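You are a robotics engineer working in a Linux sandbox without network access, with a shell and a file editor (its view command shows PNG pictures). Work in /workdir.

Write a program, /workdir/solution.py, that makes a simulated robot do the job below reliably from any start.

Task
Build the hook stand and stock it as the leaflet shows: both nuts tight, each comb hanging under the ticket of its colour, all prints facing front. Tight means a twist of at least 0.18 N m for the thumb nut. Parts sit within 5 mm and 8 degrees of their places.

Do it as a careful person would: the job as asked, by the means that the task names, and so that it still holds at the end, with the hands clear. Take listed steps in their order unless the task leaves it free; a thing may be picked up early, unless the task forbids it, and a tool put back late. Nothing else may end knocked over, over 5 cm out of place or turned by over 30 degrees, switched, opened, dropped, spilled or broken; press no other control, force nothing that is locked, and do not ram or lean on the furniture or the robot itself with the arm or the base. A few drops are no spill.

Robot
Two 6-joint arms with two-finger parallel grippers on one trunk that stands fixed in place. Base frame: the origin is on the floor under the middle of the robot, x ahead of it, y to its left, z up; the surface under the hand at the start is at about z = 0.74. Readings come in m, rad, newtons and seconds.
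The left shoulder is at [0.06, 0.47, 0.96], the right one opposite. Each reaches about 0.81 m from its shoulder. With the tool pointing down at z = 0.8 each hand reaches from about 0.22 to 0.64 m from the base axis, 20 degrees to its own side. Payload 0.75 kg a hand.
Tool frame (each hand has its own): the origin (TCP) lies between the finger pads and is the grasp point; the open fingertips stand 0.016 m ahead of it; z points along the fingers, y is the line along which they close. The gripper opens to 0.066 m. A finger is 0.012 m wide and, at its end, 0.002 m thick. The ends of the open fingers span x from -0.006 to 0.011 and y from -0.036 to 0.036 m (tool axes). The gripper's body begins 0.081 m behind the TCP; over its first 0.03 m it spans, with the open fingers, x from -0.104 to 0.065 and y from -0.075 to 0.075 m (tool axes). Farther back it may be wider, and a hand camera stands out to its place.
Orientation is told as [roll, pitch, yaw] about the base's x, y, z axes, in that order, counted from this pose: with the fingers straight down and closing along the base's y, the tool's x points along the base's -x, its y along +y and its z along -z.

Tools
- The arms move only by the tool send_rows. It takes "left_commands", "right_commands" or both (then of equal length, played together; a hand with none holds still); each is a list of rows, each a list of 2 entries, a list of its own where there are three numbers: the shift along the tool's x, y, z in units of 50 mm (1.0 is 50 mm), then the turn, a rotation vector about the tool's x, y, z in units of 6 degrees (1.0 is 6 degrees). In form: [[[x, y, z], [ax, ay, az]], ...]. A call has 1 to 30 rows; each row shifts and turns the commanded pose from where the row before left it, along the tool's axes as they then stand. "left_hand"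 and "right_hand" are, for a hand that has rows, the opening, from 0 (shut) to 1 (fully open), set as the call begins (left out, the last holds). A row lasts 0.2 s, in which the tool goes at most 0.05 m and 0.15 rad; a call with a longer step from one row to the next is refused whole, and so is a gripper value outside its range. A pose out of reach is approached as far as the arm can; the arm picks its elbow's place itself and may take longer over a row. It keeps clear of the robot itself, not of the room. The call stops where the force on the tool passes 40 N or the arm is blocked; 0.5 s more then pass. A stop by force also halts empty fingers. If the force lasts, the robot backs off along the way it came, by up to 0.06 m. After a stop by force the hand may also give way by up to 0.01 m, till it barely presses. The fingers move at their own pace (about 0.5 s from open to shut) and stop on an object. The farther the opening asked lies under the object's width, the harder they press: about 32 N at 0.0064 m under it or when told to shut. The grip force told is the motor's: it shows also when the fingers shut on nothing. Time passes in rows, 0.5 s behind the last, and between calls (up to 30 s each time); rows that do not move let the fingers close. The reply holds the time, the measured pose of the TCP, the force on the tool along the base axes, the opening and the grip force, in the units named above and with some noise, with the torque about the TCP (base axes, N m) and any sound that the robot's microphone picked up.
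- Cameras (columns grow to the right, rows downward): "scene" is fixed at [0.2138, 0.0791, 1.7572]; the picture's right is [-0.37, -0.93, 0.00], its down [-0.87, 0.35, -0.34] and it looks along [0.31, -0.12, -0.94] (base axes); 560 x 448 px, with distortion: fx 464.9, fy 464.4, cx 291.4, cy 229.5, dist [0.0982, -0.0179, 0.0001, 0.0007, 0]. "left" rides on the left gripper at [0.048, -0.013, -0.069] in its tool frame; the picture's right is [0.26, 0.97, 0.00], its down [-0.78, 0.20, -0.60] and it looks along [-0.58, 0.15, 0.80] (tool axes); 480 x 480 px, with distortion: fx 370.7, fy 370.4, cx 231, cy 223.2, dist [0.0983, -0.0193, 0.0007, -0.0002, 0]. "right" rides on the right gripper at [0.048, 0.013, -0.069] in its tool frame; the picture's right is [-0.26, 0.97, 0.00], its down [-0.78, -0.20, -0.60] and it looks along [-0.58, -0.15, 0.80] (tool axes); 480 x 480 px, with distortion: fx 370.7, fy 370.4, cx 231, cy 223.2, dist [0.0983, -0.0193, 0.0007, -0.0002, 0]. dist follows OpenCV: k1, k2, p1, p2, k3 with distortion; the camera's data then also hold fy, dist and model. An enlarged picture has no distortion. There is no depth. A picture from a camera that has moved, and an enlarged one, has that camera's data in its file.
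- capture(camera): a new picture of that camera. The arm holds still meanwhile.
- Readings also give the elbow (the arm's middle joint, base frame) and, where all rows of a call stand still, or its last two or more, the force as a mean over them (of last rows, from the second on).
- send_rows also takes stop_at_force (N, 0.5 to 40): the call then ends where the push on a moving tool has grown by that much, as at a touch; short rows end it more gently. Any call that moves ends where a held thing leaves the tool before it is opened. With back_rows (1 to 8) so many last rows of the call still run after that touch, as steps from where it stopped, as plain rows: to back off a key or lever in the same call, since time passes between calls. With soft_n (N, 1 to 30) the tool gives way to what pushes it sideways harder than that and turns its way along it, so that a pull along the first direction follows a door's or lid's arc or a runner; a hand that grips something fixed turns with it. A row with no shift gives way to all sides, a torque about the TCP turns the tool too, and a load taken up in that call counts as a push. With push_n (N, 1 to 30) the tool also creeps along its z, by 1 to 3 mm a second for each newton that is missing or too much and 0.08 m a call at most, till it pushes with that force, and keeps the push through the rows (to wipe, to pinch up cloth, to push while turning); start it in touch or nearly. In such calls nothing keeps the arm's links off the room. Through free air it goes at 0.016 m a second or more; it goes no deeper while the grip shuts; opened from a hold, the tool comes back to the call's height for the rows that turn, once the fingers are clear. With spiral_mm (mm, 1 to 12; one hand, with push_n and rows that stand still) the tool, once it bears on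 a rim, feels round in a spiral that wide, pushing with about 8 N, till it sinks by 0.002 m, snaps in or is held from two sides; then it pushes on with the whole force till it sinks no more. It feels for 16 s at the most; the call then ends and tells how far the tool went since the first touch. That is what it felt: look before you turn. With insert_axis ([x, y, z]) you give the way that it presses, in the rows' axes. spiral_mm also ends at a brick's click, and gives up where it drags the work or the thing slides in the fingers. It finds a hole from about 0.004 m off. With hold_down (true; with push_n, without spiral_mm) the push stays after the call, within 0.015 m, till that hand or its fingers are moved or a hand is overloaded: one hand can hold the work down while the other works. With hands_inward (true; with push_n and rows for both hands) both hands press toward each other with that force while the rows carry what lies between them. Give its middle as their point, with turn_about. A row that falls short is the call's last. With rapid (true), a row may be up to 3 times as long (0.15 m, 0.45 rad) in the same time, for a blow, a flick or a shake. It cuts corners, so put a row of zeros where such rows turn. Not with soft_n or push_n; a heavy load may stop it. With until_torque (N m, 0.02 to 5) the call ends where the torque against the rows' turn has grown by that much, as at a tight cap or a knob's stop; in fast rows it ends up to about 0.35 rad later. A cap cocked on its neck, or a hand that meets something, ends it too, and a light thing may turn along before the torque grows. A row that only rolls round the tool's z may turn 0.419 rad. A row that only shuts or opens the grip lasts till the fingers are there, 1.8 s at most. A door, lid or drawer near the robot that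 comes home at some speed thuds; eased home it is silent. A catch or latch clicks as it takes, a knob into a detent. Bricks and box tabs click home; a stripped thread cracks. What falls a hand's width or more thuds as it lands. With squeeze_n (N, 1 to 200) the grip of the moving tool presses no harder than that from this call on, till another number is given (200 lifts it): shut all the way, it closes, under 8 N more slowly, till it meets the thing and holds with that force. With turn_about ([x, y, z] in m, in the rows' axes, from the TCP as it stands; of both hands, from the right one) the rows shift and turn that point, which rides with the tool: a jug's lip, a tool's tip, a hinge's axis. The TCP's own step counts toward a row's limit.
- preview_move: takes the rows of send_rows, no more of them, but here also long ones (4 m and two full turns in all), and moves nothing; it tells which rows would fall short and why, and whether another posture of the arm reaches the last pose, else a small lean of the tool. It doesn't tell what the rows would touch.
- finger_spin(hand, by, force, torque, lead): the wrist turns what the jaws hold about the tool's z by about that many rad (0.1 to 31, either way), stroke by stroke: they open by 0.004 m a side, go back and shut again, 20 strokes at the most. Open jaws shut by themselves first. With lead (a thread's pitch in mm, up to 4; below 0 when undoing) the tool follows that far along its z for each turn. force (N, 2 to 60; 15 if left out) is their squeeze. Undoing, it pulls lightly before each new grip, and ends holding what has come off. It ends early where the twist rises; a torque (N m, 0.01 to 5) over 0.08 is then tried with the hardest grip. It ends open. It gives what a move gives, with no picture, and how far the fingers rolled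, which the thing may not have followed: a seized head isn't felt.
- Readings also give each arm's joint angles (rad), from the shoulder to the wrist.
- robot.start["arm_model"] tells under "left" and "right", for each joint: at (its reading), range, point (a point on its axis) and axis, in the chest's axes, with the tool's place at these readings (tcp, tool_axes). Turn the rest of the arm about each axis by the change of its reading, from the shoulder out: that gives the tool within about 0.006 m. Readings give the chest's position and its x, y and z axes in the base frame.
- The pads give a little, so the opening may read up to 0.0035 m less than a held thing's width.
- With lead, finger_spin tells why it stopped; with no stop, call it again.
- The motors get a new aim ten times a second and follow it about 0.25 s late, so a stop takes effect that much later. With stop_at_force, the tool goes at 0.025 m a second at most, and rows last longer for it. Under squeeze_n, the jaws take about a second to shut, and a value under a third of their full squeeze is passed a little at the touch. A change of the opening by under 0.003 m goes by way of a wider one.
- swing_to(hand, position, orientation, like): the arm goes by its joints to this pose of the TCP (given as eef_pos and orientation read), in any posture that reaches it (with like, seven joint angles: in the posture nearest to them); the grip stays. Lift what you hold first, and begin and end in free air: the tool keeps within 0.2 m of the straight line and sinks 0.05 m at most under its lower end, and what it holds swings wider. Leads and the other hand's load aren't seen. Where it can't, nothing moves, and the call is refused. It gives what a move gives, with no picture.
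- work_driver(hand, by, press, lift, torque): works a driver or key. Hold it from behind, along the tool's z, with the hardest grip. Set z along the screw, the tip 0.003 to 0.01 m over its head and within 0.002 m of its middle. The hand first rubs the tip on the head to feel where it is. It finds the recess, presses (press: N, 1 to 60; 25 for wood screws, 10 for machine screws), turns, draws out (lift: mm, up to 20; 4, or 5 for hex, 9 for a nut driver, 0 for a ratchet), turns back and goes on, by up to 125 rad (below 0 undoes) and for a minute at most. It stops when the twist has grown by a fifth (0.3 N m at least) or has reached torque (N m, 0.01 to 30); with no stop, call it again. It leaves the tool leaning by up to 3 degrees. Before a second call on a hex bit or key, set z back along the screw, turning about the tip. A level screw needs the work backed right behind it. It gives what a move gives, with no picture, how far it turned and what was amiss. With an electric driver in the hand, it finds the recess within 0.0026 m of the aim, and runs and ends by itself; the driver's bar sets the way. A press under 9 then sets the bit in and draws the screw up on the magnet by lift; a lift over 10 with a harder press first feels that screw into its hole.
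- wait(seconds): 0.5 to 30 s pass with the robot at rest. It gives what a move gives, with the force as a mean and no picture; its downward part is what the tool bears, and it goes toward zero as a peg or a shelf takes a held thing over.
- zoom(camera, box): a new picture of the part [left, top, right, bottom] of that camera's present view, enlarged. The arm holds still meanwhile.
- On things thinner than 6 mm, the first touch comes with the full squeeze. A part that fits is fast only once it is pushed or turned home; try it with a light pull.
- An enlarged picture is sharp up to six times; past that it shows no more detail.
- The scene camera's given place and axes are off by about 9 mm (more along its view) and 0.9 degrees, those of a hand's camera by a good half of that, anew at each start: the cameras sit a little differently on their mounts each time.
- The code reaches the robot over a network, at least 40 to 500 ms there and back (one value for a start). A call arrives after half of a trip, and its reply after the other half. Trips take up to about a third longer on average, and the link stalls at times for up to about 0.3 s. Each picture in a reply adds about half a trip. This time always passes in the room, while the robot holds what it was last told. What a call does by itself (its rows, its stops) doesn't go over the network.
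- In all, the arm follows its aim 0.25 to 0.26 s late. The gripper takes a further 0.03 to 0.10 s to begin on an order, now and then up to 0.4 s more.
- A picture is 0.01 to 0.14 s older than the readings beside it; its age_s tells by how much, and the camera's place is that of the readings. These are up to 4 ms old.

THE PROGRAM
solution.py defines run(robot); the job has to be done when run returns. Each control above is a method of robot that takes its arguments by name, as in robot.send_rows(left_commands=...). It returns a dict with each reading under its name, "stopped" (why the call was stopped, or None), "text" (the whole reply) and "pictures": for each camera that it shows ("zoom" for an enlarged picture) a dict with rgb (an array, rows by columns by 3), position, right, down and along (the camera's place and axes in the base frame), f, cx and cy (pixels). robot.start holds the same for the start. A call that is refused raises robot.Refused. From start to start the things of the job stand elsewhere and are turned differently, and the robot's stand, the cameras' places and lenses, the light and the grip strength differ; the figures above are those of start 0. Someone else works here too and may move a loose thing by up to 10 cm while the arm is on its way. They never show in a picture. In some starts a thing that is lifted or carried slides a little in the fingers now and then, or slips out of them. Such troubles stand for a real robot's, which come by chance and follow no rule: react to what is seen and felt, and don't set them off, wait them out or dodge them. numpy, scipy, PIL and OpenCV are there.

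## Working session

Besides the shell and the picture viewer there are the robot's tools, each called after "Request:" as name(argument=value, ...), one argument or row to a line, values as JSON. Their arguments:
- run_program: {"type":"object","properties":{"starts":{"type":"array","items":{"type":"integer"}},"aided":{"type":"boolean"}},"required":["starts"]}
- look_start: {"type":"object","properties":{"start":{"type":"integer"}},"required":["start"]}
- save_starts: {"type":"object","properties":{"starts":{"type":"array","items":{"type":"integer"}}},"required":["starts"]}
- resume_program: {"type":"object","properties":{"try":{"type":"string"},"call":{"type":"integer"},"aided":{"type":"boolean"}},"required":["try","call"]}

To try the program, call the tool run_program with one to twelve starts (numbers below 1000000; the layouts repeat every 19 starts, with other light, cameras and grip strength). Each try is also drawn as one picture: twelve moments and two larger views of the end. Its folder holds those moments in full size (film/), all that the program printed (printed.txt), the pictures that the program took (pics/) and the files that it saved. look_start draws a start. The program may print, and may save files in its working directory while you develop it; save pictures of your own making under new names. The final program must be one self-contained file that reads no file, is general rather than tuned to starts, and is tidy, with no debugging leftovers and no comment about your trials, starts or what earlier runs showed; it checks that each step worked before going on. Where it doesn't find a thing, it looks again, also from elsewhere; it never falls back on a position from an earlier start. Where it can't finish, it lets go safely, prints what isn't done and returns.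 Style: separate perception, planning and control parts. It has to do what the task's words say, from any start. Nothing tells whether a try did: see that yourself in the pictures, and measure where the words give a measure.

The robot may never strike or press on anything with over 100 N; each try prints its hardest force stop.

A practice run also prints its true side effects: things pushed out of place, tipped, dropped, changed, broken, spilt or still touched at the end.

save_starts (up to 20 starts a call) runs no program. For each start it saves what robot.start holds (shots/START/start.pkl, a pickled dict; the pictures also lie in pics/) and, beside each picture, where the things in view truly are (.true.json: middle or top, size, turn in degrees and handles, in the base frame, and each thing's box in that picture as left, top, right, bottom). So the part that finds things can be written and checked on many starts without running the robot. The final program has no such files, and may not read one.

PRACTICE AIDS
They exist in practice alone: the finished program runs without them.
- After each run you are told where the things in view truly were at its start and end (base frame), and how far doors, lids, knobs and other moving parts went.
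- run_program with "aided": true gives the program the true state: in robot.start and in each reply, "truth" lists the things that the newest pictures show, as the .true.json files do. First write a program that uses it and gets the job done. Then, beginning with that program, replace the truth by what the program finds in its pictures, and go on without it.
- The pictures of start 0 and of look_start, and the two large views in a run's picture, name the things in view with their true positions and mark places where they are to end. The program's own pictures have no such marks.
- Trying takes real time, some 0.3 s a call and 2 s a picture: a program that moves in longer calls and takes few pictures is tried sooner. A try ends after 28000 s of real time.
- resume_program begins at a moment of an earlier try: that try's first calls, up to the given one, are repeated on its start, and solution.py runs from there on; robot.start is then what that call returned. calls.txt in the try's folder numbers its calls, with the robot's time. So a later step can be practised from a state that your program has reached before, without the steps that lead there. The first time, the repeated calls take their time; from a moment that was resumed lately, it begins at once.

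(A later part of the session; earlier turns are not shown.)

```bash
cd /workdir; cat src/b_parts.py; cat exp/go.py; ls exp
```

```text
# ======================================================================================
# The kit and the grippers, in millimetres. A part's x points to the stand's back, z up.
# ======================================================================================

TABLE_HEIGHT = 0.74
ROOM_GREY = np.array([150.0, 148.0, 138.0])
BLUE, STEEL, WHITE, CHROME = (62, 108, 160), (200, 203, 200), (195, 198, 194), (155, 155, 150)
HOLDER, MAT, WOOD, BOARD = (78, 80, 80), (100, 106, 108), (205, 190, 150), (250, 228, 180)
YELLOW, RED, BLACK, PAPER = (235, 205, 40), (160, 40, 36), (46, 46, 43), (235, 232, 220)
COLOURS = {"green": (25, 125, 65), "pink": (215, 105, 150), "orange": (225, 120, 45), "purple": (115, 65, 170)}
PALETTE = (BLUE, YELLOW, RED, *COLOURS.values())

PLATE_TOP, SOCKET_TOP, GROOVE_TOP, SLOT_TOP = 14.0, 44.0, 31.6, 23.9
POST_X, POST_Y, SLOT_X = 42.8, 150.0, -61.2
POST_LENGTH, STUD_TOP, BAR_HEIGHT, NUT_HEIGHT, PITCH = 135.0, 166.0, 20.0, 16.3, 1.0
SEATS = dict(zip(COLOURS, (102.0, 34.0, -34.0, -102.0)))
RIBS = (-120, -84, -52, -16, 16, 52, 84, 120)
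HOOK_FLOOR, HOOK_TOP, HOOK_LEG = 2.0, 13.1, 26.9
WIRE_Z, WIRE_BEND, WIRE_TIP = -18.8, -70.0, (-83.5, 0.0, -14.3)
CARD_HEIGHT, HOLE_LOW, HOLE_TOP = 110.0, 81.0, 92.0
COMB_X = -50.0
SIGN_LEAN = 17 * DEG  # keeps the gripper's body off the combs while the sign goes in
MAT_TOP, RAIL_X, RAIL_TOP = 6.0, -0.3, 46.1

# Places in the kit's frame, which lies on the table between the two mats.
TABLE_FRONT, TABLE_END, MAT_X, MATS_Y = -165, -500, (-110, 214.2), ((200.3, 405), (-414.7, -210.4))
UPRIGHT_HOLDERS = ((185, 245), (185, 305))
TICKET_HOLDERS = ((-5, 240), (75, 240), (-5, 310), (75, 310))
COMB_HOLDERS = ((179.8, -335), (99.8, -255), (179.8, -255), (99.8, -335))
HOOK_HOLDERS = (-233, -285, -337, -389)
PANEL_HOLDER, SIGN_HOLDER = (50, 380), (-85, 275)


def base_shape():
    plate = Solid([(x * (72.5 - cut), y * (170 - cut), z) for x in (-1, 1) for y in (-1, 1)
                   for cut, z in ((0.6, 2.5), (0, 3.1), (0, PLATE_TOP - 1.2), (1.2, PLATE_TOP))], BLUE)
    solids = [plate, box(span(58), span(155), (0, 2.5), BLACK, edges=False)]
    for y in (POST_Y, -POST_Y):
        solids += pocket((POST_X, y), (10.45, 10.45), 3.8, (PLATE_TOP, SOCKET_TOP), (1.3, 2.4), BLUE)
    solids += pocket((POST_X, 0), (2.05, 135.7), 3.8, (PLATE_TOP, GROOVE_TOP), (1.2, 2.4), BLUE, ends=False)
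    return Shape(solids + pocket((SLOT_X, 0), (2.4, 60.5), 3.9, (PLATE_TOP, SLOT_TOP), (1.4, 2.2), BLUE))


def bar_shape():
    ribs = [prism([(y - 1.5, 20), (y + 1.5, 20), (y + 1.5, 21.2), (y + 0.4, 23), (y - 0.4, 23), (y - 1.5, 21.2)],
                  0, span(9), STEEL) for y in RIBS]
    holes = [(circle(4.4, (0, y, BAR_HEIGHT))[::-1], UP, (30, 45, 60)) for y in (POST_Y, -POST_Y)]
    return Shape([box(span(9.9), span(164), (0, BAR_HEIGHT), BLUE)] + ribs, holes)


def nut_shape():
    angles = (np.arange(8) + 0.5) * np.pi / 4
    grip = prism(np.column_stack([np.cos(angles), np.sin(angles)]) * 14.1, 2, (4.3, NUT_HEIGHT), RED, smooth=np.pi)
    return Shape([grip, rod((0, 0, 0), (0, 0, 4.3), 9, RED)],
                 [(circle(3.2, (0, 0, NUT_HEIGHT), 8)[::-1], UP, (50, 25, 22))])


def hook_shape():
    legs = [prism([(side * 13.4, 0), (side * 10.4, 0), (side * 10.4, 3 - drop), (side * 12.4, -drop),
                   (side * 13.4, -drop)], 1, span(14), WHITE) for side, drop in ((-1, HOOK_LEG), (1, 12))]
    bend = WIRE_BEND, 0, WIRE_Z
    wire = [rod((-13.4, 0, WIRE_Z), bend, 1.9, CHROME), rod(bend, WIRE_TIP, 1.9, CHROME)]
    return Shape([box(span(13.4), span(14), (0, HOOK_FLOOR), WHITE)] + legs + wire
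                 + pocket((0, 0), (1.9, 10.4), 3.4, (HOOK_FLOOR, HOOK_TOP), (1.25, 2.15), WHITE))


def comb_shape(colour):
    card, knee = span(1.15), HOLE_TOP - 3
    solids = [box(card, span(26), (0, HOLE_LOW), colour), box(card, span(26), (HOLE_TOP, CARD_HEIGHT), colour),
              box((-5, -1.15), span(15), (12, 71), colour, edges=False)]
    for side in (-1, 1):
        solids.append(box(card, (side * 5.5, side * 26), (HOLE_LOW, knee), colour))
        solids.append(prism([(side * 26, knee), (side * 5.5, knee), (side * 2.5, HOLE_TOP), (side * 26, HOLE_TOP)],
                            0, card, colour))
    return Shape(solids)


def ticket_shape(colour):
    return Shape([box(span(1.4), span(23), (13.7, 41), colour), box(span(1.4), span(10), (0, 13.7), colour)])


def holder(middle, half, wall, top):
    return pocket(middle, half, wall, (MAT_TOP, top), (0.01, 0.01), HOLDER)


def left_mat_shape():
    solids = [box(MAT_X, MATS_Y[0], (0, MAT_TOP), MAT)]
    for middle in UPRIGHT_HOLDERS:
        solids += holder(middle, (11.2, 11.2), 2.8, 26)
    for middle in TICKET_HOLDERS:
        solids += holder(middle, (2.2, 11.2), 2.7, 16.1)
    return Shape(solids + holder(SIGN_HOLDER, (2.4, 61), 2.9, 15.8) + holder(PANEL_HOLDER, (132.2, 1.9), 2.8, 32))


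def right_mat_shape():
    solids = [box(MAT_X, MATS_Y[1], (0, MAT_TOP), MAT),
              box(span(9.5, RAIL_X), (-406.6, -215.3), (MAT_TOP, RAIL_TOP - 0.6), HOLDER)]
    for middle in COMB_HOLDERS:
        solids += holder(middle, (1.8, 27.2), 2.7, 21.2)
    return Shape(solids)


def finger_shape(side):
    """One finger in the tool's axes, with its tip's inner face at y = 0."""
    blade = Solid([(x, side * y, 16) for x in (-1.3, 8.7) for y in (-0.1, 1.3)]
                  + [(x, side * y, -28) for x in (-17.2, 17.4) for y in (4.4, 21.1)], BLACK)
    neck = Solid([(x, side * y, -28) for x in (-17.2, 17.4) for y in (4.4, 21.1)]
                 + [(x, side * y, -40) for x in (-22.5, 27) for y in (5.5, 26)], BLACK, edges=False)
    return Shape([blade, neck, box((-26, 27), (side * 5.5, side * 26), (-70, -40), BLACK, edges=False)])


def hand_shape(side):
    plain = {"colour": BLACK, "edges": False}
    return Shape([box((-21, 20), span(76), (-102, -68), **plain), box((-30, 30), span(42), (-102, -68), **plain),
                  box((-36, 22), span(22), (-135, -80), **plain), box((-108, -36), span(23), (-138, -86), **plain),
                  box(span(33), span(33), (-215, -135), **plain), box((41, 66), span(13, -side * 16), (-94, -69), **plain)])


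SHAPES = {
    "base": base_shape(), "bar": bar_shape(), "nut": nut_shape(), "hook": hook_shape(),
    "upright": Shape([box(span(9.95), span(9.95), (0, POST_LENGTH), STEEL),
                      rod((0, 0, POST_LENGTH), (0, 0, STUD_TOP - 1), 2.9, STEEL)]),
    "panel": Shape([box(span(1.5), span(131), (0, 132), BOARD)]),
    "sign": Shape([box(span(2), span(60), (0, 35.8), YELLOW)]),
    **{f"{name} comb": comb_shape(colour) for name, colour in COLOURS.items()},
    **{f"{name} ticket": ticket_shape(colour) for name, colour in COLOURS.items()},
    "left mat": left_mat_shape(), "right mat": right_mat_shape(),
    "left hand": hand_shape(1), "right hand": hand_shape(-1),
    "first finger": finger_shape(1), "second finger": finger_shape(-1),
    "upper arm": Shape([box((-85, 30), span(35), (-30, 335), BLACK, edges=False)]),
    "forearm": Shape([box(span(30), span(38), (-30, 330), BLACK, edges=False)]),
    "table": Shape([box((TABLE_FRONT, 470), (TABLE_END, 1200), (-30, 0), WOOD, edges=False)]),
    "keep out": Shape([prism([(250, 0), (480, 0), (480, 290), (415, 290)], 1, (-360, 340), PAPER),
                       box((470, 520), span(900), (0, 900), PAPER), box((-200, 470), (535, 900), (0, 110), PAPER),
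                       box((-200, 470), (-900, -560), (0, 110), PAPER)]),
    "head room": Shape([box(span(72), span(72), (80, 200), BLACK)]),
    "platform": Shape([box((-300, 180), span(600), (600, 835), BLACK)]),
}

X, Y = np.eye(3)[:2]
PINCH = np.array([3.2, 0.0, 11.0]) * MM

# Where the fingertips can pinch a part: the point, the line along which they close, the width there, and a cost.
Site = namedtuple("Site", "point axis width cost")
# What the job needs to know of a kind of part: its sites, the points that go in first, how many turns about z
# leave it as it is, and how much it minds being held off its balance.
Kind = namedtuple("Kind", "sites tips turns weight")
KINDS = {
    "base": Kind([Site((POST_X, y, 22), X, 11.7, 0.0) for y in (-115, -60, 0, 60, 115)]
                 + [Site((POST_X, y, 24.5), about_y(lean * DEG) @ X, 15, 1.5) for y in (-115, -60, 60, 115)
                    for lean in (-20, 20)]
                 + [Site((SLOT_X, y, 21), X, 12.6, 0.2) for y in (-45, 0, 45)]
                 + [Site((POST_X, y, z), axis, 28.5, cost) for y in (POST_Y, -POST_Y)
                    for z, axis, cost in ((32, X, 0.0), (40.5, Y, 0.8))],
                 [(0, 170, 0), (0, -170, 0)], 1, 0.0),
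    "upright": Kind([Site((0, 0, z), axis, 20, cost) for z, cost in ((122, 0.0), (100, 0.1)) for axis in (X, Y)],
                    [(0, 0, 0)], 4, 1.0),
    "panel": Kind([Site((0, y, 118), X, 3, 0.0) for y in (-50, -25, 0, 25, 50)], [(0, 131, 0), (0, -131, 0)], 1, 1.0),
    "bar": Kind([Site((0, y, 12), X, 19.8, 0.0) for y in (-34, 0, 34)], [(0, POST_Y, 0), (0, -POST_Y, 0)], 2, 1.5),
    "nut": Kind([Site((0, 0, 11.5), X, 27.5, 0.0)], [(0, 0, 0)], 8, 0.0),
    "hook": Kind([Site((0, 0, -2), X, 26.8, 0.0), Site((0, 0, 9.5), Y, 27.6, 0.1)]
                 + [Site((0, y, -4), X, 26.8, 0.2) for y in (8, -8)], [(0, 14, -12), (0, -14, -12)], 1, 0.1),
    "comb": Kind([Site((0, y, 101), X, 2.3, 0.0) for y in (-15, 15)] + [Site((0, 0, 101), Y, 52, 0.6)],
                 [(0, 0, 86.5)], 1, 0.1),
    "ticket": Kind([Site((0, 0, 31), X, 2.8, 0.0), Site((0, 0, 32), Y, 46, 0.5)], [(0, 10, 0), (0, -10, 0)], 1, 0.0),
    "sign": Kind([Site((0, y, 30), X, 4, abs(y) / 60) for y in range(-44, 45, 8)], [(0, 60, 0), (0, -60, 0)], 1, 0.2),
}
FLAT = ("panel", "comb", "ticket", "sign")


class Part(Frame):
    """A part of the kit. Its place is None while it is held or lost; it is seated once it was seen to sit well."""
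    seated = tight = False

    def __init__(self, name):
        super().__init__(name, np.eye(4), None, SHAPES[name])
        self.colour, _, self.kind = name.rpartition(" ")
        self.tips = np.array(KINDS[self.kind].tips) * MM
        self.turns = [at(yaw=360 * k / KINDS[self.kind].turns) for k in range(KINDS[self.kind].turns)]
        self.place = None
        self.lies = []
        for T in sorted(self.shape.resting_poses(), key=tilt_of):
            if all((T @ turn)[2, :3] @ known[2, :3] < 0.99 for known in self.lies for turn in self.turns):
                self.lies.append(T)


class Missing(Trouble):
    def __init__(self, part):
        super().__init__(f"the {part.name} is not where it should be")
        self.part = part


class Moved(Trouble):
    """A part was found a little way off, so the move has to be planned anew."""


class Place:
    """Where a part can sit. Its way leads from the seat into free air, in the parent's axes.

    The part is caught as long as it is less than depth along that way; play is its room there, against a slot's.
    Where the hand cannot bring a part all the way, rest is the place that it slips into when it is let go.
    """
    rest = None

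    def __init__(self, parent, seat, depth=0.0, way=None, colour="", play=1.0, rest=None):
        self.parent, self.seat, self.depth, self.colour, self.play = parent, seat, depth * MM, colour, play
        self.rest = rest
        self.way = np.array([(0, 0, 0), *(way or [(0, 0, depth + 20)])]) * MM
        self.marks = np.append(0, np.cumsum(np.linalg.norm(np.diff(self.way, axis=0), axis=1)))
        self.length = self.marks[-1]

    def offset(self, distance):
        """The shift from the seat at this distance along the way, in the base's axes."""
        shift = np.array([np.interp(distance, self.marks, axis) for axis in self.way.T])
        return self.parent.world[:3, :3] @ (shift + min(distance, 0) * unit(self.way[1]))

    def pose(self, distance=0.0):
        return shifted(self.parent.world @ self.seat, self.offset(distance))

    def turned(self, seat):
        """The same place for a part that sits in it like this."""
        place = copy.copy(self)
        place.seat = seat
        return place

    def progress(self, part):
        """How far along the way the part's tips are."""
        tip, distances = part.tips.mean(0), np.arange(-0.01, self.length, 0.25 * MM)
        shift = self.parent.world[:3, :3].T @ (apply(part.world, tip) - apply(self.pose(), tip))
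        way = np.column_stack([np.interp(distances, self.marks, axis) for axis in self.way.T])
        way += np.minimum(distances, 0)[:, None] * unit(self.way[1])
        return distances[np.linalg.norm(way - shift, axis=1).argmin()]

    def misfit(self, part):
        """Distance and angle between a part and the seat, in the best of its equal turns."""
        seats = [self.pose() @ turn for turn in part.turns]
        turn, seat = min(((gap_between(seat, part.world)[1], seat) for seat in seats), key=lambda entry: entry[0])
        points = np.vstack([part.tips, part.shape.middle])
        return np.linalg.norm(apply(seat, points) - apply(part.world, points), axis=1).max(), turn

    def holds(self, part, slack=1.0):
        """Whether a part sits here as it should."""
        shift, turn = self.misfit(part)
        rise = abs(part.world[2, 3] - self.pose()[2, 3])
        fast = part.tight if part.kind == "nut" else turn < 5.5 * DEG * slack
        return bool(fast and shift < (3.2 if part.kind == "comb" else 4.2) * MM * slack and rise < 2.5 * MM * slack)


class World:
    """The table with the kit on it, as far as it is known."""
    NAMES = ["base", "upright", "upright", "panel", "bar", "nut", "nut", "hook", "hook", "hook", "hook",
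             *(f"{colour} {kind}" for kind in ("comb", "ticket") for colour in COLOURS), "sign"]
    STEPS = ["base", "upright", "panel", "bar", "nut", "hook", "comb", "ticket", "sign"]

    def __init__(self):
        self.table = Frame("table", pose(UP * TABLE_HEIGHT), None, SHAPES["table"])
        self.mats = [Frame(name, np.eye(4), self.table, SHAPES[name]) for name in ("left mat", "right mat")]
        self.bounds = [Frame("keep out", np.eye(4), self.table, SHAPES["keep out"]),
                       Frame("platform", np.eye(4), None, SHAPES["platform"])]
        self.parts = [Part(name) for name in self.NAMES]
        self.base = self.parts[0]

    def of_kind(self, kind):
        return [part for part in self.parts if part.kind == kind]

    def known(self):
        return [part for part in self.parts if all(link.parent for link in part.chain() if link in self.parts)]

    def things(self):
        """All that has a known place and can be seen."""
        return [self.table] + self.mats + self.known()

    def load(self, carrier):
        return [part for part in self.parts if part.parent is carrier]

    def ground(self, point):
        """The height of the table, mat or base plate under a point."""
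        x, y, _ = apply(inv(self.table.world), point) / MM
        height = MAT_TOP * any(MAT_X[0] < x < MAT_X[1] and low < y < high for low, high in MATS_Y)
        if self.base.parent and (np.abs(apply(inv(self.base.world), point)) < self.base.shape.high)[:2].all():
            height = PLATE_TOP
        return TABLE_HEIGHT + height * MM

    def put(self, part, place, T=None):
        """Notes a part's place. On the stand, its axes are those of its equal turns that face the front."""
        part.parent, part.place, part.seated = place.parent, place, False
        part.world = place.pose() if T is None else T
        if place.parent is not self.table:
            part.local = min((part.local @ turn for turn in part.turns), key=lambda local: abs(yaw_of(local)))

    def spot(self, T):
        """The place of a part that lies loose in this pose."""
        return Place(self.table, inv(self.table.world) @ T)

    def lay(self, part, T):
        self.put(part, self.spot(T))

    @staticmethod
    def settle(part):
        """A part that is seen within a hair of its seat's height rests on that seat."""
        if part.place and part.place.depth:
            rise = part.local[2, 3] - part.place.seat[2, 3]
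            part.local = shifted(part.local, -UP * rise * (abs(rise) < 2 * MM))

    def lose(self, part):
        """Notes that a part's place is unknown; only the base keeps its load."""
        for other in self.load(part) if part is not self.base else ():
            self.lose(other)
        part.parent = part.place = None
        part.seated = part.tight = False

    def holders(self, kind):
        """The places in which parts of this kind come."""
        seats, depth = {
            "upright": ([at(*spot, MAT_TOP) for spot in UPRIGHT_HOLDERS], 20),
            "panel": ([at(*PANEL_HOLDER, MAT_TOP, 90)], 26),
            "hook": ([at(RAIL_X, y, RAIL_TOP) for y in HOOK_HOLDERS], 27),
            "comb": ([at(*spot, MAT_TOP) @ pose(rotation=about_y(-1.5 * DEG)) for spot in COMB_HOLDERS], 15.2),
            "ticket": ([at(*spot, MAT_TOP) for spot in TICKET_HOLDERS], 10.1),
            "sign": ([at(*SIGN_HOLDER, MAT_TOP)], 9.8),
        }.get(kind, ([], 0))
        return [Place(self.table, seat, depth) for seat in seats]

    def targets(self, kind):
        """The places of this kind on the stand, from left to right; None where what carries them is missing."""
        base = self.base
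        if kind == "sign":
            slot = Place(base, at(SLOT_X, 0, PLATE_TOP), SLOT_TOP - PLATE_TOP)
            leaning = at(SLOT_X + 0.2, 0, PLATE_TOP + 4) @ pose(rotation=about_y(-SIGN_LEAN))
            return [Place(base, leaning, 6.4, [(0, 0, 12), (-12, 0, 34)], rest=slot)]
        if kind in ("upright", "panel", "bar"):
            return {
                "upright": [Place(base, at(POST_X, y, PLATE_TOP), SOCKET_TOP - PLATE_TOP) for y in (POST_Y, -POST_Y)],
                "panel": [Place(base, at(POST_X, 0, PLATE_TOP), GROOVE_TOP - PLATE_TOP, [(0, 0, 38), (-36, 0, 42)])],
                "bar": [Place(base, at(POST_X, 0, PLATE_TOP + POST_LENGTH), STUD_TOP - POST_LENGTH)],
            }[kind]
        carrier = {"nut": "upright", "hook": "bar", "comb": "hook", "ticket": "hook"}[kind]
        carriers = [place and self.sitting(place, carrier) for place in self.targets(carrier)]
        if kind == "nut":
            seat, depth = at(0, 0, POST_LENGTH + BAR_HEIGHT), STUD_TOP - POST_LENGTH - BAR_HEIGHT
            return [upright and Place(upright, seat, depth) for upright in carriers]
        if kind == "hook":
            way = [(0, 0, 16), (-2, 0, 24), (-2, 0, 45)]
            return [carriers[0] and Place(carriers[0], at(0, y, BAR_HEIGHT), 12, way) for y in SEATS.values()]
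        if kind == "ticket":
            return [hook and Place(hook, at(0, 0, HOOK_FLOOR), HOOK_TOP - HOOK_FLOOR, colour=colour)
                    for hook, colour in zip(carriers, COLOURS)]
        seat, tip, rise = at(COMB_X, 0, WIRE_Z + 1.9 - HOLE_TOP), WIRE_TIP[0] - COMB_X, WIRE_TIP[2] - WIRE_Z
        way = [(0, 0, 3.4), (WIRE_BEND - COMB_X, 0, 3.4), (tip, 0, 3.4 + rise), (tip - 22, 0, 3.4 + rise)]
        return [hook and Place(hook, seat, 6.5 - tip, way, colour, 2.2) for hook, colour in zip(carriers, COLOURS)]

    def finished(self, base_pose):
        """A world like this one in which the stand is complete."""
        world = World()
        world.table.local = self.table.local
        world.lay(world.base, base_pose)
        for kind in self.STEPS[1:]:
            for part, place in zip(world.of_kind(kind), world.targets(kind)):
                world.put(part, place)
        return world

    def sitting(self, place, kind):
        """The part of this kind that was put into a place, if any."""
        for part in self.of_kind(kind):
            if part.place and part.place.depth and part.parent is place.parent:
                if gap_between(part.place.seat, place.seat)[0] < 10 * MM:
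                    return part
        return None

    def home(self, place, kind):
        """The part that fills a place as it should, if any."""
        part = self.sitting(place, kind)
        return part if part and part.seated and part.colour == place.colour else None

    def vacancies(self, kind):
        """The holders and places on the stand in which no part of this kind sits."""
        places = self.holders(kind) + (self.targets(kind) if self.base.parent and kind != "base" else [])
        return [place for place in places if place and not self.sitting(place, kind)]


def run(robot):
    job = begin(robot, STATE)
    patch(job)
    advance = Job.advance

    def stepping(self):
        if self.surveyed and not self.uncalibrated and not (self.move and self.move.arm.held):
            kind = next(self.open_places(), ['end'])[0]
            if kind == UNTIL and (kind != 'upright' or self.hands.near(self.world.base.world, self.planner.base_goal())): raise Halt()
        if time.time() > DEV.get('stop', 1e99): raise Halt()
        more = advance(self)
        checkpoint()
        return more
    Job.advance = stepping
    try:
        job.work()
        job.leave()
    except Halt:
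        print('halted at', next(job.open_places(), ['end'])[0], 'call', DEV['calls'])
    except Exception as t:
        print("FAILED", repr(t), [f"{f.name}:{f.lineno}" for f in traceback.extract_tb(t.__traceback__) if f.name not in ("_", "<lambda>")][-5:])
    print("real", round(time.time() - DEV["t0"]), "cpu", round(time.process_time()))
e1.py
e10.py
e11.py
e2.py
e3.py
e4.py
e5.py
e6.py
e7.py
e8.py
e9.py
go.py
nut1.py
nut2.py
```

```bash
cd /workdir; cat src/e_plan.py
```

```text
# ======================================================================================
# Planning: grasps, routes for the parts, paths for the arms, places to watch from
# ======================================================================================

STANDOFF, LOOK_WIDTH = 45 * MM, 56 * MM

Grasps = namedtuple("Grasps", "poses widths costs")
# A part goes from where it is to a place: the hand's pose on the part, and how wide the jaws open at either end.
Move = namedtuple("Move", "cost part arm grasp width place openings")


def back(distance):
    return pose((0, 0, -distance))


class Blocks:
    """Shapes at their places as six-sided blocks, each with the room that it wants round it."""

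    def __init__(self, items):
        self.corners = np.concatenate([apply(T, shape.hulls) for shape, T, _ in items])
        self.normals = np.concatenate([shape.hull_normals @ T[:3, :3].T for shape, T, _ in items])
        self.room = np.concatenate([np.full(len(shape.hulls), room * MM) for shape, _, room in items])
        self.low, self.high = self.corners.min(1), self.corners.max(1)

    @classmethod
    def of(cls, frames):
        return cls([(frame.shape, frame.world, 0) for frame in frames])

    def clearance(self, other, far=12 * MM):
        """The least gap to other blocks beyond the room wanted, or far if it is more than that."""
        room = self.room[:, None] + other.room
        rough = np.maximum(self.low[:, None] - other.high, other.low - self.high[:, None]).max(2)
        i, j = np.nonzero(rough - room < far)
        if not len(i):
            return far
        own, their = self.normals[i], other.normals[j]
        skew = unit(cross(own[:, :3, None], their[:, None, :3]).reshape(-1, 9, 3) + 1e-9)
        axes = np.concatenate([own, their, skew], 1).transpose(0, 2, 1)
        own, their = self.corners[i] @ axes, other.corners[j] @ axes
        gaps = np.maximum(own.min(1) - their.max(1), their.min(1) - own.max(1)).max(1)
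        return min(far, (np.maximum(gaps, rough[i, j]) - room[i, j]).min())


class Planner:
    """Chooses how things are to be done; it moves nothing."""
    RELAY_COST, CONTENT = 2.5, 4.5

    def __init__(self, world, arms, eyes):
        self.world, self.arms, self.eyes = world, arms, eyes
        self.grasp_sets, self.reserved, self.failed = {}, [], []

    def other(self, arm):
        return self.arms[1 - self.arms.index(arm)]

    def obstacles(self, *without, also=()):
        world = self.world
        things = [thing for thing in world.things() if set(without).isdisjoint(thing.chain())]
        held = [arm.held for arm in self.arms if arm.hand not in also]
        return Blocks.of([thing for thing in things if thing not in held] + world.bounds + list(also))

    @staticmethod
    def gripper(arm, T, width, room=(6.0, 1.5)):
        fingers = [(finger.shape, T @ pose((0, sign * width / 2, 0)), room[1])
                   for finger, sign in zip(arm.fingers, (1, -1))]
        return [(arm.hand.shape, T, room[0])] + fingers

    def body(self, arm, T, width, room=(6.0, 1.5)):
        limbs = arm.links.chain(arm.calibration.true_joints(T))
        root = arm.calibration.mounts()[0]
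        return self.gripper(arm, T, width, room) + [(limb.shape, root @ P, 15) for limb, P in zip(arm.limbs, limbs)]

    def grasps(self, part):
        """All poses of a hand on a part in which it touches the part with the fingertips alone."""
        if part.kind not in self.grasp_sets:
            found, blocks = [], Blocks([(part.shape, np.eye(4), 0)])
            pinch = PINCH * (UP if part.kind == "nut" else 1)
            for site, flip, angle in itertools.product(KINDS[part.kind].sites, (1, -1), range(0, 360, 10)):
                across, along = site.axis * flip, rot(site.axis * angle * DEG) @ unit(site.axis * site.axis[2] - UP)
                rotation = np.column_stack([np.cross(across, along), across, along])
                T, width = pose(np.multiply(site.point, MM) - rotation @ pinch, rotation), site.width * MM
                trials = [(0, width + 2 * MM)] + [(d * MM, width + 10 * MM) for d in (0, 15, 30)]
                if all(Blocks(self.gripper(self.arms[0], T @ back(d), w, (5.0, 0.3))).clearance(blocks, MM) > 0
                       for d, w in trials):
                    found.append((T, width, site.cost))
            self.grasp_sets[part.kind] = Grasps(*map(np.array, zip(*found)))
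        return self.grasp_sets[part.kind]

    def misgivings(self, arm, part):
        """For each grasp, its own cost and what the failures of grasps like it add."""
        grasps = self.grasps(part)
        costs = grasps.costs.copy()
        for move in self.failed:
            if move.part is part and move.arm is arm:
                costs += 1.2 * (np.abs(grasps.poses - move.grasp).max((1, 2)) < 0.2)
        return costs

    def efforts(self, arm, part, place, grasps=None):
        """For each grasp, how awkward it is to hold the part at a place; infinite where the arm cannot."""
        grasps, seat = self.grasps(part).poses if grasps is None else grasps, place.pose()
        hands = seat @ grasps
        strain = arm.strain(np.stack([hands, hands @ back(STANDOFF), place.pose(place.length) @ grasps])).max(0)
        tilt = np.arccos(np.clip(-hands[:, 2, 2], -1, 1))
        lever = apply(seat, part.shape.balance) - hands[:, :3, 3] - hands[:, :3, :3] @ PINCH
        torque = np.abs((cross(lever, UP) * hands[:, :3, 1]).sum(1)) * KINDS[part.kind].weight / (30 * MM)
        allowed = (strain < 1) & (tilt < 1.6)
        if part.kind == "nut" and place.depth:
            allowed &= (grasps[:, 2, 2] < -0.99) & (arm.calibration.true_joints(hands)[:, 5] < 0)
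        return np.where(allowed, 2.5 * strain ** 2 + 0.4 * tilt ** 2 + torque, np.inf)

    def room(self, arm, part, place, grasp, width, obstacles, picking):
        """What the nearness of other things costs at one end of a move, and the best opening there."""
        hand = place.pose() @ grasp
        marks = np.union1d(place.marks[1:], [place.length / 2])
        least = min(Blocks(self.body(arm, place.pose(s) @ grasp, width)).clearance(obstacles) for s in marks)
        if picking:
            looking = Blocks(self.body(arm, hand @ back(STANDOFF), max(LOOK_WIDTH, width + 10 * MM), (10.0, 5.0)))
            least = min(least, looking.clearance(obstacles))
        options = [(np.inf, 0.0)]
        for extra, cost in ((18 * MM, 0.0), (10 * MM, 0.25)) if least > 0 else ():
            opening = min(width + extra, arm.FULL_WIDTH)
            gap = min(least, *(Blocks(self.body(arm, hand @ back(d * MM), opening)).clearance(obstacles)
                               for d in (0, 12, 28, 45)))
            if gap > 0:
                options.append((cost + 1.5 * (1 - gap / (12 * MM)) ** 2, opening))
        return min(options)

    def choices(self, part, source, target):
        """Arms, grasps and turns that can take a part from one place to another, the easiest first."""
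        found = []
        for arm in self.arms:
            first = self.efforts(arm, part, source) + self.misgivings(arm, part)
            for turn in part.turns if np.isfinite(first).any() else ():
                place = target.turned(target.seat @ turn)
                costs = first + self.efforts(arm, part, place)
                found += [(costs[index], arm, index, place) for index in np.nonzero(np.isfinite(costs))[0]]
        return sorted(found, key=lambda choice: choice[0])

    def move(self, part, source, target, obstacles):
        """The best move between two places, or None."""
        grasps, best, picks = self.grasps(part), None, {}
        for cost, arm, index, place in self.choices(part, source, target)[:150]:
            if best and cost > best.cost - 0.3:
                break
            grasp, width = grasps.poses[index], grasps.widths[index]
            if (arm, index) not in picks:
                picks[arm, index] = self.room(arm, part, source, grasp, width, obstacles, True)
            pick_cost, pick_opening = picks[arm, index]
            if cost + pick_cost < (best.cost if best else np.inf):
                place_cost, place_opening = self.room(arm, part, place, grasp, width, obstacles, False)
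                if cost + pick_cost + place_cost < (best.cost if best else np.inf):
                    best = Move(cost + pick_cost + place_cost, part, arm, grasp, width, place,
                                (pick_opening, place_opening))
        return best

    def source(self, part, obstacles):
        """The place that a part must be taken from, or None if it carries something or something lies over it."""
        source = part.place.turned(part.local)
        lifts = np.arange(source.depth + 8 * MM, source.length, 6 * MM)
        free = all(Blocks([(part.shape, source.pose(s), 0)]).clearance(obstacles, MM) > -MM for s in lifts)
        return source if free and not self.world.load(part) else None

    def route(self, part, target):
        """The first move on the best way of a part to a place, by way of another place if need be; or None."""
        obstacles = self.obstacles(part)
        source = self.source(part, obstacles)
        best = source and self.move(part, source, target, obstacles)
        if source and not (best and best.cost < self.CONTENT):
            detour = self.detour(part, source, self.relays(part, target, obstacles), target, obstacles, obstacles)
            if detour and not (best and best.cost < detour.cost):
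                return detour
        return best

    def relays(self, part, target, obstacles):
        """The places, other than its target, in which a part can wait."""
        places = [place for place in self.world.vacancies(part.kind) if part.kind != "nut"
                  and gap_between(place.pose(), target.pose())[0] > 0.01
                  and (place.parent is not self.world.table or part.kind == "hook")]
        return places + (self.spots(part, obstacles) if part.kind not in FLAT else [])

    def unloading(self, move, again):
        """Where a part that is still held after a mishap goes: to its place again, to wait, or just down."""
        part, arm = move.part, move.arm
        obstacles, grasp = self.obstacles(part), inv(part.local)
        holders = [place for place in self.world.vacancies(part.kind) if place.parent is self.world.table]
        for places in ([move.place] * again, self.relays(part, move.place, obstacles), holders, self.spots(part, obstacles)):
            places = [place.turned(place.seat @ turn) for place in places for turn in part.turns]
            efforts = np.array([self.efforts(arm, part, place, grasp[None])[0] for place in places])
            for k in np.argsort(efforts)[:min(30, np.isfinite(efforts).sum())]:
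                cost, opening = self.room(arm, part, places[k], grasp, move.width, obstacles, False)
                if cost < np.inf:
                    return move._replace(grasp=grasp, place=places[k], openings=(opening, opening))
        raise Trouble(f"there is no place to put the {part.name} down")

    def detour(self, part, source, relays, target, obstacles, later):
        """The move to the best of these places from which the part can go on to the target."""
        extra = self.grasps(part).costs
        ends = [{arm: np.min([self.efforts(arm, part, end.turned(end.seat @ turn)) for turn in turns], 0) + extra
                 for arm in self.arms} for end, turns in ((source, part.turns[:1]), (target, part.turns))]
        ranked, best = [], None
        for relay in relays:
            there = {arm: np.min([self.efforts(arm, part, relay.turned(relay.seat @ turn)) for turn in part.turns], 0)
                     for arm in self.arms}
            cost = sum(min((end[arm] + there[arm]).min() for arm in self.arms) for end in ends)
            if not relay.depth and cost < np.inf:
                above = Blocks([(SHAPES["head room"], pose(relay.pose()[:3, 3]), 0)])
                cost += KINDS[part.kind].weight + 0.9 * any(above.clearance(near, MM) < 0 for near in (obstacles, later))
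            ranked.append((cost + self.RELAY_COST, relay))
        for cost, relay in sorted(ranked, key=lambda entry: entry[0])[:25]:
            if cost == np.inf or (best and cost > best.cost - 1.0):
                break
            first = self.move(part, source, relay, obstacles)
            second = first and self.move(part, first.place, target, later)
            if second and not (best and best.cost < first.cost + second.cost + self.RELAY_COST):
                best = first._replace(cost=first.cost + second.cost + self.RELAY_COST)
        return best

    def spots(self, part, obstacles):
        """Free places on the table and the mats where a part can be set down."""
        world, found = self.world, []
        lies = [T for T in part.lies if tilt_of(T) < (0.01 if part.kind != "hook" else 1.6)]
        lies = lies if part.kind not in FLAT else [np.eye(4)]
        yaws, step = {"bar": ((0, 90), 35), "hook": (range(0, 360, 60), 95)}.get(part.kind, ((0,), 45))
        across = [*range(-5, 470, step), *range(-5 - step, -440, -step), -458, 470]
        along = [*range(-136, 130, step), *(-125, -114) * (part.kind == "nut")]
        for x, y, yaw, lie in itertools.product(along, across, yaws, lies):
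            T = world.table.world @ at(x, y, 0, yaw) @ lie
            corners = apply(T, part.shape.bounds)
            middle = corners.mean(0)
            corners += unit(corners - middle) * 10 * MM
            grounds = [world.ground(corner) for corner in corners]
            kit = apply(inv(world.table.world), corners) / MM
            if np.ptp(grounds) < MM and kit[:, 0].min() > TABLE_FRONT and kit[:, 1].min() > TABLE_END:
                T = shifted(T, UP * (grounds[0] - TABLE_HEIGHT))
                blocks = Blocks([(part.shape, shifted(T, UP * 21 * MM), 14)])
                if all(blocks.clearance(others, MM) > 0 for others in [obstacles, *self.reserved]):
                    found.append(world.spot(T))
        return found

    def stow(self, part, stand, onward, gone=()):
        """The move to a spot that is not reserved, or None. When its turn comes, the part can be taken up there;
        with onward, it can go straight to its place on this stand."""
        world, obstacles = self.world, self.obstacles(part, *gone)
        built = [done for done in stand.parts if world.STEPS.index(done.kind) < world.STEPS.index(part.kind)]
        source, later = self.source(part, obstacles), self.obstacles(part, world.base, *gone, also=built)
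        spots = self.spots(part, obstacles) if source else []
        if onward and spots:
            further_left = sum(other.world[1, 3] > part.world[1, 3] for other in world.of_kind(part.kind))
            return self.detour(part, source, spots, stand.targets(part.kind)[further_left], obstacles, later)
        spots.sort(key=lambda spot: min([choice[0] for choice in self.choices(part, source, spot)], default=np.inf))
        trips = [(there.cost + again.cost, there) for spot in spots[:40]
< truncated lines 253-272 >
...    self.reserved = [swept] + kept * (part in small)
            if in_the_way(part):
                if move := self.stow(part, stand, onward):
                    return move
                stuck.append(part)
        self.reserved = [swept]
        for part in filter(in_the_way, stuck):
            raise Trouble(f"the {part.name} cannot be put out of the base's way")
        self.reserved = []
        return None

    def base_goal(self):
        """Where the stand faces the robot with all its places in reach of the hands."""
        x, y, _ = apply(inv(self.world.table.world), [0.38, 0.0, TABLE_HEIGHT]) / MM
        return self.world.table.world @ at(max(x, TABLE_FRONT + 80), np.clip(y, MATS_Y[1][1] + 186, MATS_Y[0][0] - 186))

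    def base_way(self):
        """Poses that lead the base to its goal. A wide turn is made midway between the mats.

        Half a turn goes the way round in which the arm that has farther to reach ends up with the nearer end.
        """
        start, goal = self.world.base.world, self.base_goal()
        yaw, turn = yaw_of(start), wrap(yaw_of(goal) - yaw_of(start))
        stops = [(*start[:2, 3], yaw), (*goal[:2, 3], yaw + turn)]
        if abs(turn) > 25 * DEG:
            x, y, _ = apply(self.world.table.world, np.array([8, (MATS_Y[0][0] + MATS_Y[1][1]) / 2, 0]) * MM)
            if abs(turn) > 160 * DEG and turn * y < 0:
                turn -= np.sign(turn) * 2 * np.pi
            stops[1:] = [(x, y, yaw), (x, y, yaw + turn), (*goal[:2, 3], yaw + turn)]
        way = stops[:1]
        for first, last in zip(stops, stops[1:]):
            change = np.subtract(last, first)
            count = round((np.linalg.norm(change[:2]) + 0.17 * abs(change[2])) / 0.015)
            way += [first + change * (k + 1) / count for k in range(count)]
        return np.array([pose((x, y, TABLE_HEIGHT), about_z(yaw)) for x, y, yaw in way])

    def coverage(self, arm, way):
        """For each grasp on the base, its cost and how many poses of a way the arm can follow with it."""
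        base = self.world.base
        hands = way[:, None] @ self.grasps(base).poses
        strain = np.maximum(arm.strain(hands), arm.strain(hands @ back(STANDOFF)))
        jumps = np.abs(np.diff(arm.calibration.true_joints(hands), axis=0, prepend=np.nan)).max(2) > 0.6
        costs = 0.5 * self.efforts(arm, base, base.place.turned(base.local)) + self.grasps(base).costs
        return costs, np.cumprod((strain < 0.95) & ~jumps, 0).sum(0)

    def tow(self, arm, index, way, obstacles):
        """A hand's part in sliding the base, and the hand's blocks for as long as it has room on the way."""
        base, bodies = self.world.base, []
        grasp, width = self.grasps(base).poses[index], self.grasps(base).widths[index]
        cost, opening = self.room(arm, base, base.place.turned(base.local), grasp, width, obstacles, True)
        for T in way if cost < np.inf else ():
            body = Blocks([item for d in (0, STANDOFF) for item in self.body(arm, T @ grasp @ back(d), opening, (10, 3))])
            if body.clearance(obstacles, MM) < 0:
                break
            bodies.append(body)
        return Move(cost, base, arm, grasp, width, base.place, (opening, opening)), bodies

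    def slide(self, way):
        """The grips that take the heavy base farthest along a way, and the poses that they cover.

        The last grasp of each arm stands for none: one hand alone only draws the base nearer, by its middle.
        """
        obstacles, points = self.obstacles(self.world.base), self.grasps(self.world.base).poses[:, :2, 3]
        (left, left_counts), (right, right_counts) = (self.coverage(arm, way) for arm in self.arms)
        costs = np.full((len(points) + 1,) * 2, np.inf)
        costs[:-1, :-1] = (left[:, None] + right + 1.0 / (np.linalg.norm(points[:, None] - points, axis=2) + 0.01)
                           + np.linalg.norm(points[:, None] + points, axis=2) / 0.12)
        costs[:-1, -1], costs[-1, :-1] = (cost + 16 + np.abs(points[:, 1]) / 0.02 for cost in (left, right))
        counts, tows = np.minimum.outer(np.append(left_counts, 5), np.append(right_counts, 5)), {}
        for _ in range(400):
            scores = np.where(counts >= min(3, len(way)), costs - 0.4 * counts, np.inf)
            pair = np.unravel_index(scores.argmin(), scores.shape)
            if scores[pair] == np.inf:
                break
            team, count = [(arm, k) for arm, k in zip(self.arms, pair) if k < len(points)], counts[pair]
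            for arm, k in set(team) - set(tows):
                line = counts[k] if arm is self.arms[0] else counts[:, k]
                tows[arm, k] = self.tow(arm, k, way[:line.max()], obstacles)
                np.minimum(line, len(tows[arm, k][1]), out=line)
            if counts[pair] == count and len(team) == 2:
                apart = [a.clearance(b, MM) > 0 for a, b in zip(*(tows[member][1] for member in team))]
                counts[pair] = np.cumprod(apart).sum()
            if counts[pair] == count:
                return [tows[member][0] for member in team], way[:count]
        raise Trouble("there is no way to slide the base")

    def posture(self, arm, joints, width):
        """An arm on its way, with what it holds."""
        upper, fore, T = arm.calibration.chain(joints)
        items = self.gripper(arm, T, width, (6.0, 3.0)) + [(limb.shape, P, 15) for limb, P in zip(arm.limbs, (upper, fore))]
        return Blocks(items + ([(arm.held.shape, T @ arm.held.local, 4)] if arm.held else []))

    def path(self, arm, goal, width, margin):
        """Postures that lead to the goal by straight legs, which away from the ends keep a margin; or None."""
        obstacles, ends = self.obstacles(also=self.other(arm).body), [arm.joints, goal]
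        tight = [min(self.posture(arm, end, width).clearance(obstacles) - MM, 0) for end in ends]
        if tight[1] < -5 * MM:
            return None
        nodes = ends + [via for end in ends for via in self.vias(arm, end)] + [self.parking(arm)]
        marks = [apply(arm.calibration.tool(end), PINCH) for end in ends]

        def free(a, b):
            shift, turn = gap_between(arm.links.tool(a), arm.links.tool(b))
            count = int((shift + 0.17 * turn + 0.1 * np.abs(b - a).max()) / (12 * MM)) + 2
            for share in sorted(np.linspace(0, 1, count), key=lambda share: (share * 7 + 0.5) % 1):
                joints = a + (b - a) * share
                tip = apply(arm.calibration.tool(joints), PINCH)
                need = min(margin, *(least + 0.3 * max(np.linalg.norm(tip - mark) - 15 * MM, 0)
                                      for least, mark in zip(tight, marks)))
                if self.posture(arm, joints, width).clearance(obstacles, margin + MM) < need:
                    return False
            return True

        def length(a, b):
            return 0.3 + np.abs((b - a) * [2, 2, 1.5, 0.7, 0.7, 0.7]).max()

        done, queue = set(), [(0.0, 0.0, [0])]
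        while queue:
            _, cost, trail = heapq.heappop(queue)
            if trail[-1] in done or (len(trail) > 1 and not free(nodes[trail[-2]], nodes[trail[-1]])):
                continue
            if trail[-1] == 1:
                return [nodes[k] for k in trail[1:]]
            done.add(trail[-1])
            for k in set(range(len(nodes))) - done:
                total = cost + length(nodes[trail[-1]], nodes[k])
                heapq.heappush(queue, (total + (k != 1) * length(nodes[k], goal), total, trail + [k]))
        return None

    @staticmethod
    def vias(arm, joints):
        """Postures above and behind a posture, with the hand turned the same way."""
        T = arm.calibration.tool(joints)
        inward = unit((arm.links.shoulder - T[:3, 3] + T[:3, 2] * arm.links.hand) * [1, 1, 0])
        shifts = [UP * up + inward * pull for up, pull in ((0.04, 0.005), (0.09, 0.02), (0.15, 0.05), (0.24, 0.12))]
        shifts += [-T[:3, 2] * 0.06, [-0.06, 0, 0.02], inward * 0.12 + UP * 0.06]
        vias = [arm.calibration.joints_for(shifted(T, shift)) for shift in shifts]
        return [via for via in vias if arm.links.strain(via) < 1.3 and np.abs(via - joints).max() < 1.3]

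    def parking(self, arm):
        """A folded posture in which the arm hides least of the table from the scene camera."""
        spots = np.array(list(itertools.product(np.arange(0.25, 0.7, 0.04), np.arange(-0.56, 0.57, 0.04), [0.76])))
        camera, options = self.eyes.scene_camera.world, []
        seen = apply(inv(camera), spots)
        for waist in (-0.3, 0.1, 0.5, 0.9, 1.3, 1.7):
            joints = np.array([arm.sign * waist, -0.6, 1.95, 0.0, 1.6, 0.0])
            body = [Frame("", T, None, frame.shape) for frame, T in zip(arm.body, arm.links.chain(joints))]
            hidden = (Caster(camera, body).cast(seen[:, :2] / seen[:, 2:])[0] < 8).sum()
            options.append((hidden + 3 * waist, joints))
        return min(options, key=lambda option: option[0])[1]

    def viewpoints(self, arm, point, distances, heights):
        """Poses of a hand whose camera looks at a point: the easiest one for each place of the camera."""
        found = []
        for distance, height, bearing in itertools.product(distances, heights, range(0, 360, 20)):
            along = about_z(bearing * DEG) @ about_y(height * DEG) @ X
            right = unit(np.cross(along, UP))
            camera = pose(point - along * distance, np.column_stack([right, np.cross(along, right), along]))
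            hands = np.array([camera @ at(yaw=roll) for roll in range(0, 360, 30)]) @ inv(arm.camera.local)
            strain = arm.strain(hands) + 0.1 * np.abs(arm.calibration.true_joints(hands) - arm.joints).max(1)
            found += [[hands[k] for k in np.argsort(strain)[:4] if strain[k] < 0.9]]
        return [hands for hands in found if hands]

    def inspections(self, arm):
        """Poses, well clear of all things, from which a hand's camera sees its own side of the kit in different ways."""
        obstacles, chosen = self.obstacles(also=self.other(arm).body), []
        for x, y in ((0, 290), (110, 280), (60, 120), (0, 210)):
            point = apply(self.world.table.world, np.array([x, arm.sign * y, 20]) * MM)
            hands = [T for group in self.viewpoints(arm, point, (0.27,), (45, 65)) for T in group
                     if Blocks(self.body(arm, T, arm.FULL_WIDTH, (45.0, 45.0))).clearance(obstacles, MM) > 0]
            if hands:
                postures = arm.calibration.true_joints(np.array(hands))
                known = arm.calibration.true_joints(np.array([arm.hand.world, *chosen]))
                novelty = np.linalg.norm(postures[:, None] - known, axis=2).min(1)
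                chosen.append(hands[np.argmin(np.abs(novelty - 1.3) + arm.links.strain(postures))])
        return chosen

    def rounds(self, first):
        """Arms and points of the table to look at in a search, beginning with this point if there is one."""
        points = apply(self.world.table.world, np.array(list(itertools.product((-80, 130), range(-400, 500, 200), [0]))) * MM)
        points = points[np.argsort(points[:, 1], kind="stable")]
        for point in ([] if first is None else [first]) + list(points):
            for arm in self.arms:
                if arm.sign * point[1] > -0.1:
                    yield arm, point

    def outlooks(self, arm, point, heights):
        """Poses, well clear of all things, from which a hand's camera looks at a point."""
        obstacles = self.obstacles(also=self.other(arm).body)
        for hands in self.viewpoints(arm, point, (0.28,), heights):
            yield from itertools.islice((T for T in hands if Blocks(
                self.body(arm, T, arm.FULL_WIDTH, (35.0, 35.0))).clearance(obstacles, MM) > 0), 1)

    def overlook(self, arm, point):
        """An easy pose from which a hand's camera looks down at a point as steeply as it can; or None."""
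        for height in (75, 55, 38):
            if hands := list(self.outlooks(arm, point, (height,))):
                return min(hands, key=arm.strain)
        return None

    def vantage(self, arm, parts):
        """The pose from which a hand's camera shows these parts best; or None."""
        middle = np.mean([apply(part.world, part.shape.middle) for part in parts], 0)
        scenery = [thing for thing in self.eyes.scenery() if thing not in arm.body]
        fit = Fit([self.eyes.lenses[arm]], parts, scenery, {arm.hand: doubt(1, 1)})
        options, now = [(0.0, None)], arm.hand.local
        for T in list(self.outlooks(arm, middle, (20, 40, 65))):
            arm.hand.local = T
            fit.sample()
            options.append((sum(fit.count(part) ** 0.5 for part in parts), T))
        arm.hand.local = now
        return max(options, key=lambda option: option[0])[1]

    def lookout(self, watcher, part, place, avoid=None):
        """Where the free hand best sees a held part at the mouth of a place; None if it may stay where it is."""
        worker, eyes = self.other(watcher), self.eyes
        hands = [place.pose(s) @ inv(part.local) for s in (0, place.length)]
        hands += [hands[0] @ back(STANDOFF)]
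        busy = Blocks([item for T in hands for item in self.body(worker, T, 0.04, (12.0, 12.0))])
        obstacles, tips = self.obstacles(also=worker.body), apply(place.pose(place.depth), part.tips)
        carriers = place.parent.chain()[:-1]
        free = {part: eyes.doubt_of(part), worker.hand: doubt(2, 0.3), watcher.hand: doubt(2, 0.3)}
        free.update({carrier: eyes.doubt_of(carrier) for carrier in carriers[:1]})
        subjects = [part, *(carriers or self.world.mats)]
        scenery = [thing for thing in eyes.scenery() if thing not in watcher.body]
        fit = Fit([eyes.lenses[worker], *eyes.foreseen(None, tips)], subjects, scenery, free, limit=80)
        known, now = fit.normal + 0.3 * fit.foresee(), watcher.hand.local

        def blur(T):
            watcher.hand.local = T
            fit.views = eyes.foreseen(watcher, tips)
            fit.normal = known + fit.foresee()
            watcher.hand.local = now
            return np.mean([np.linalg.norm(fit.spread(part, place.parent, tip)[:3] * [1, 1, 0.5]) for tip in part.tips])

        def clear(T):
            blocks = Blocks(self.body(watcher, T, watcher.FULL_WIDTH, (22.0, 22.0)))
            return blocks.clearance(obstacles, MM) > 0 and blocks.clearance(busy, MM) > 0

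        options = [(0.8 * blur(now), None)] if clear(now) and avoid is None else []
        for hands in self.viewpoints(watcher, tips.mean(0), (0.2, 0.3), (12, 30, 50)):
            T = next(filter(clear, hands), None)
            if T is not None and (avoid is None or gap_between(T, avoid)[0] > 0.06):
                options.append((blur(T), T))
        if not options:
            raise Trouble(f"there is no place from which to watch the {part.name}")
        return min(options, key=lambda option: option[0])[1]
```

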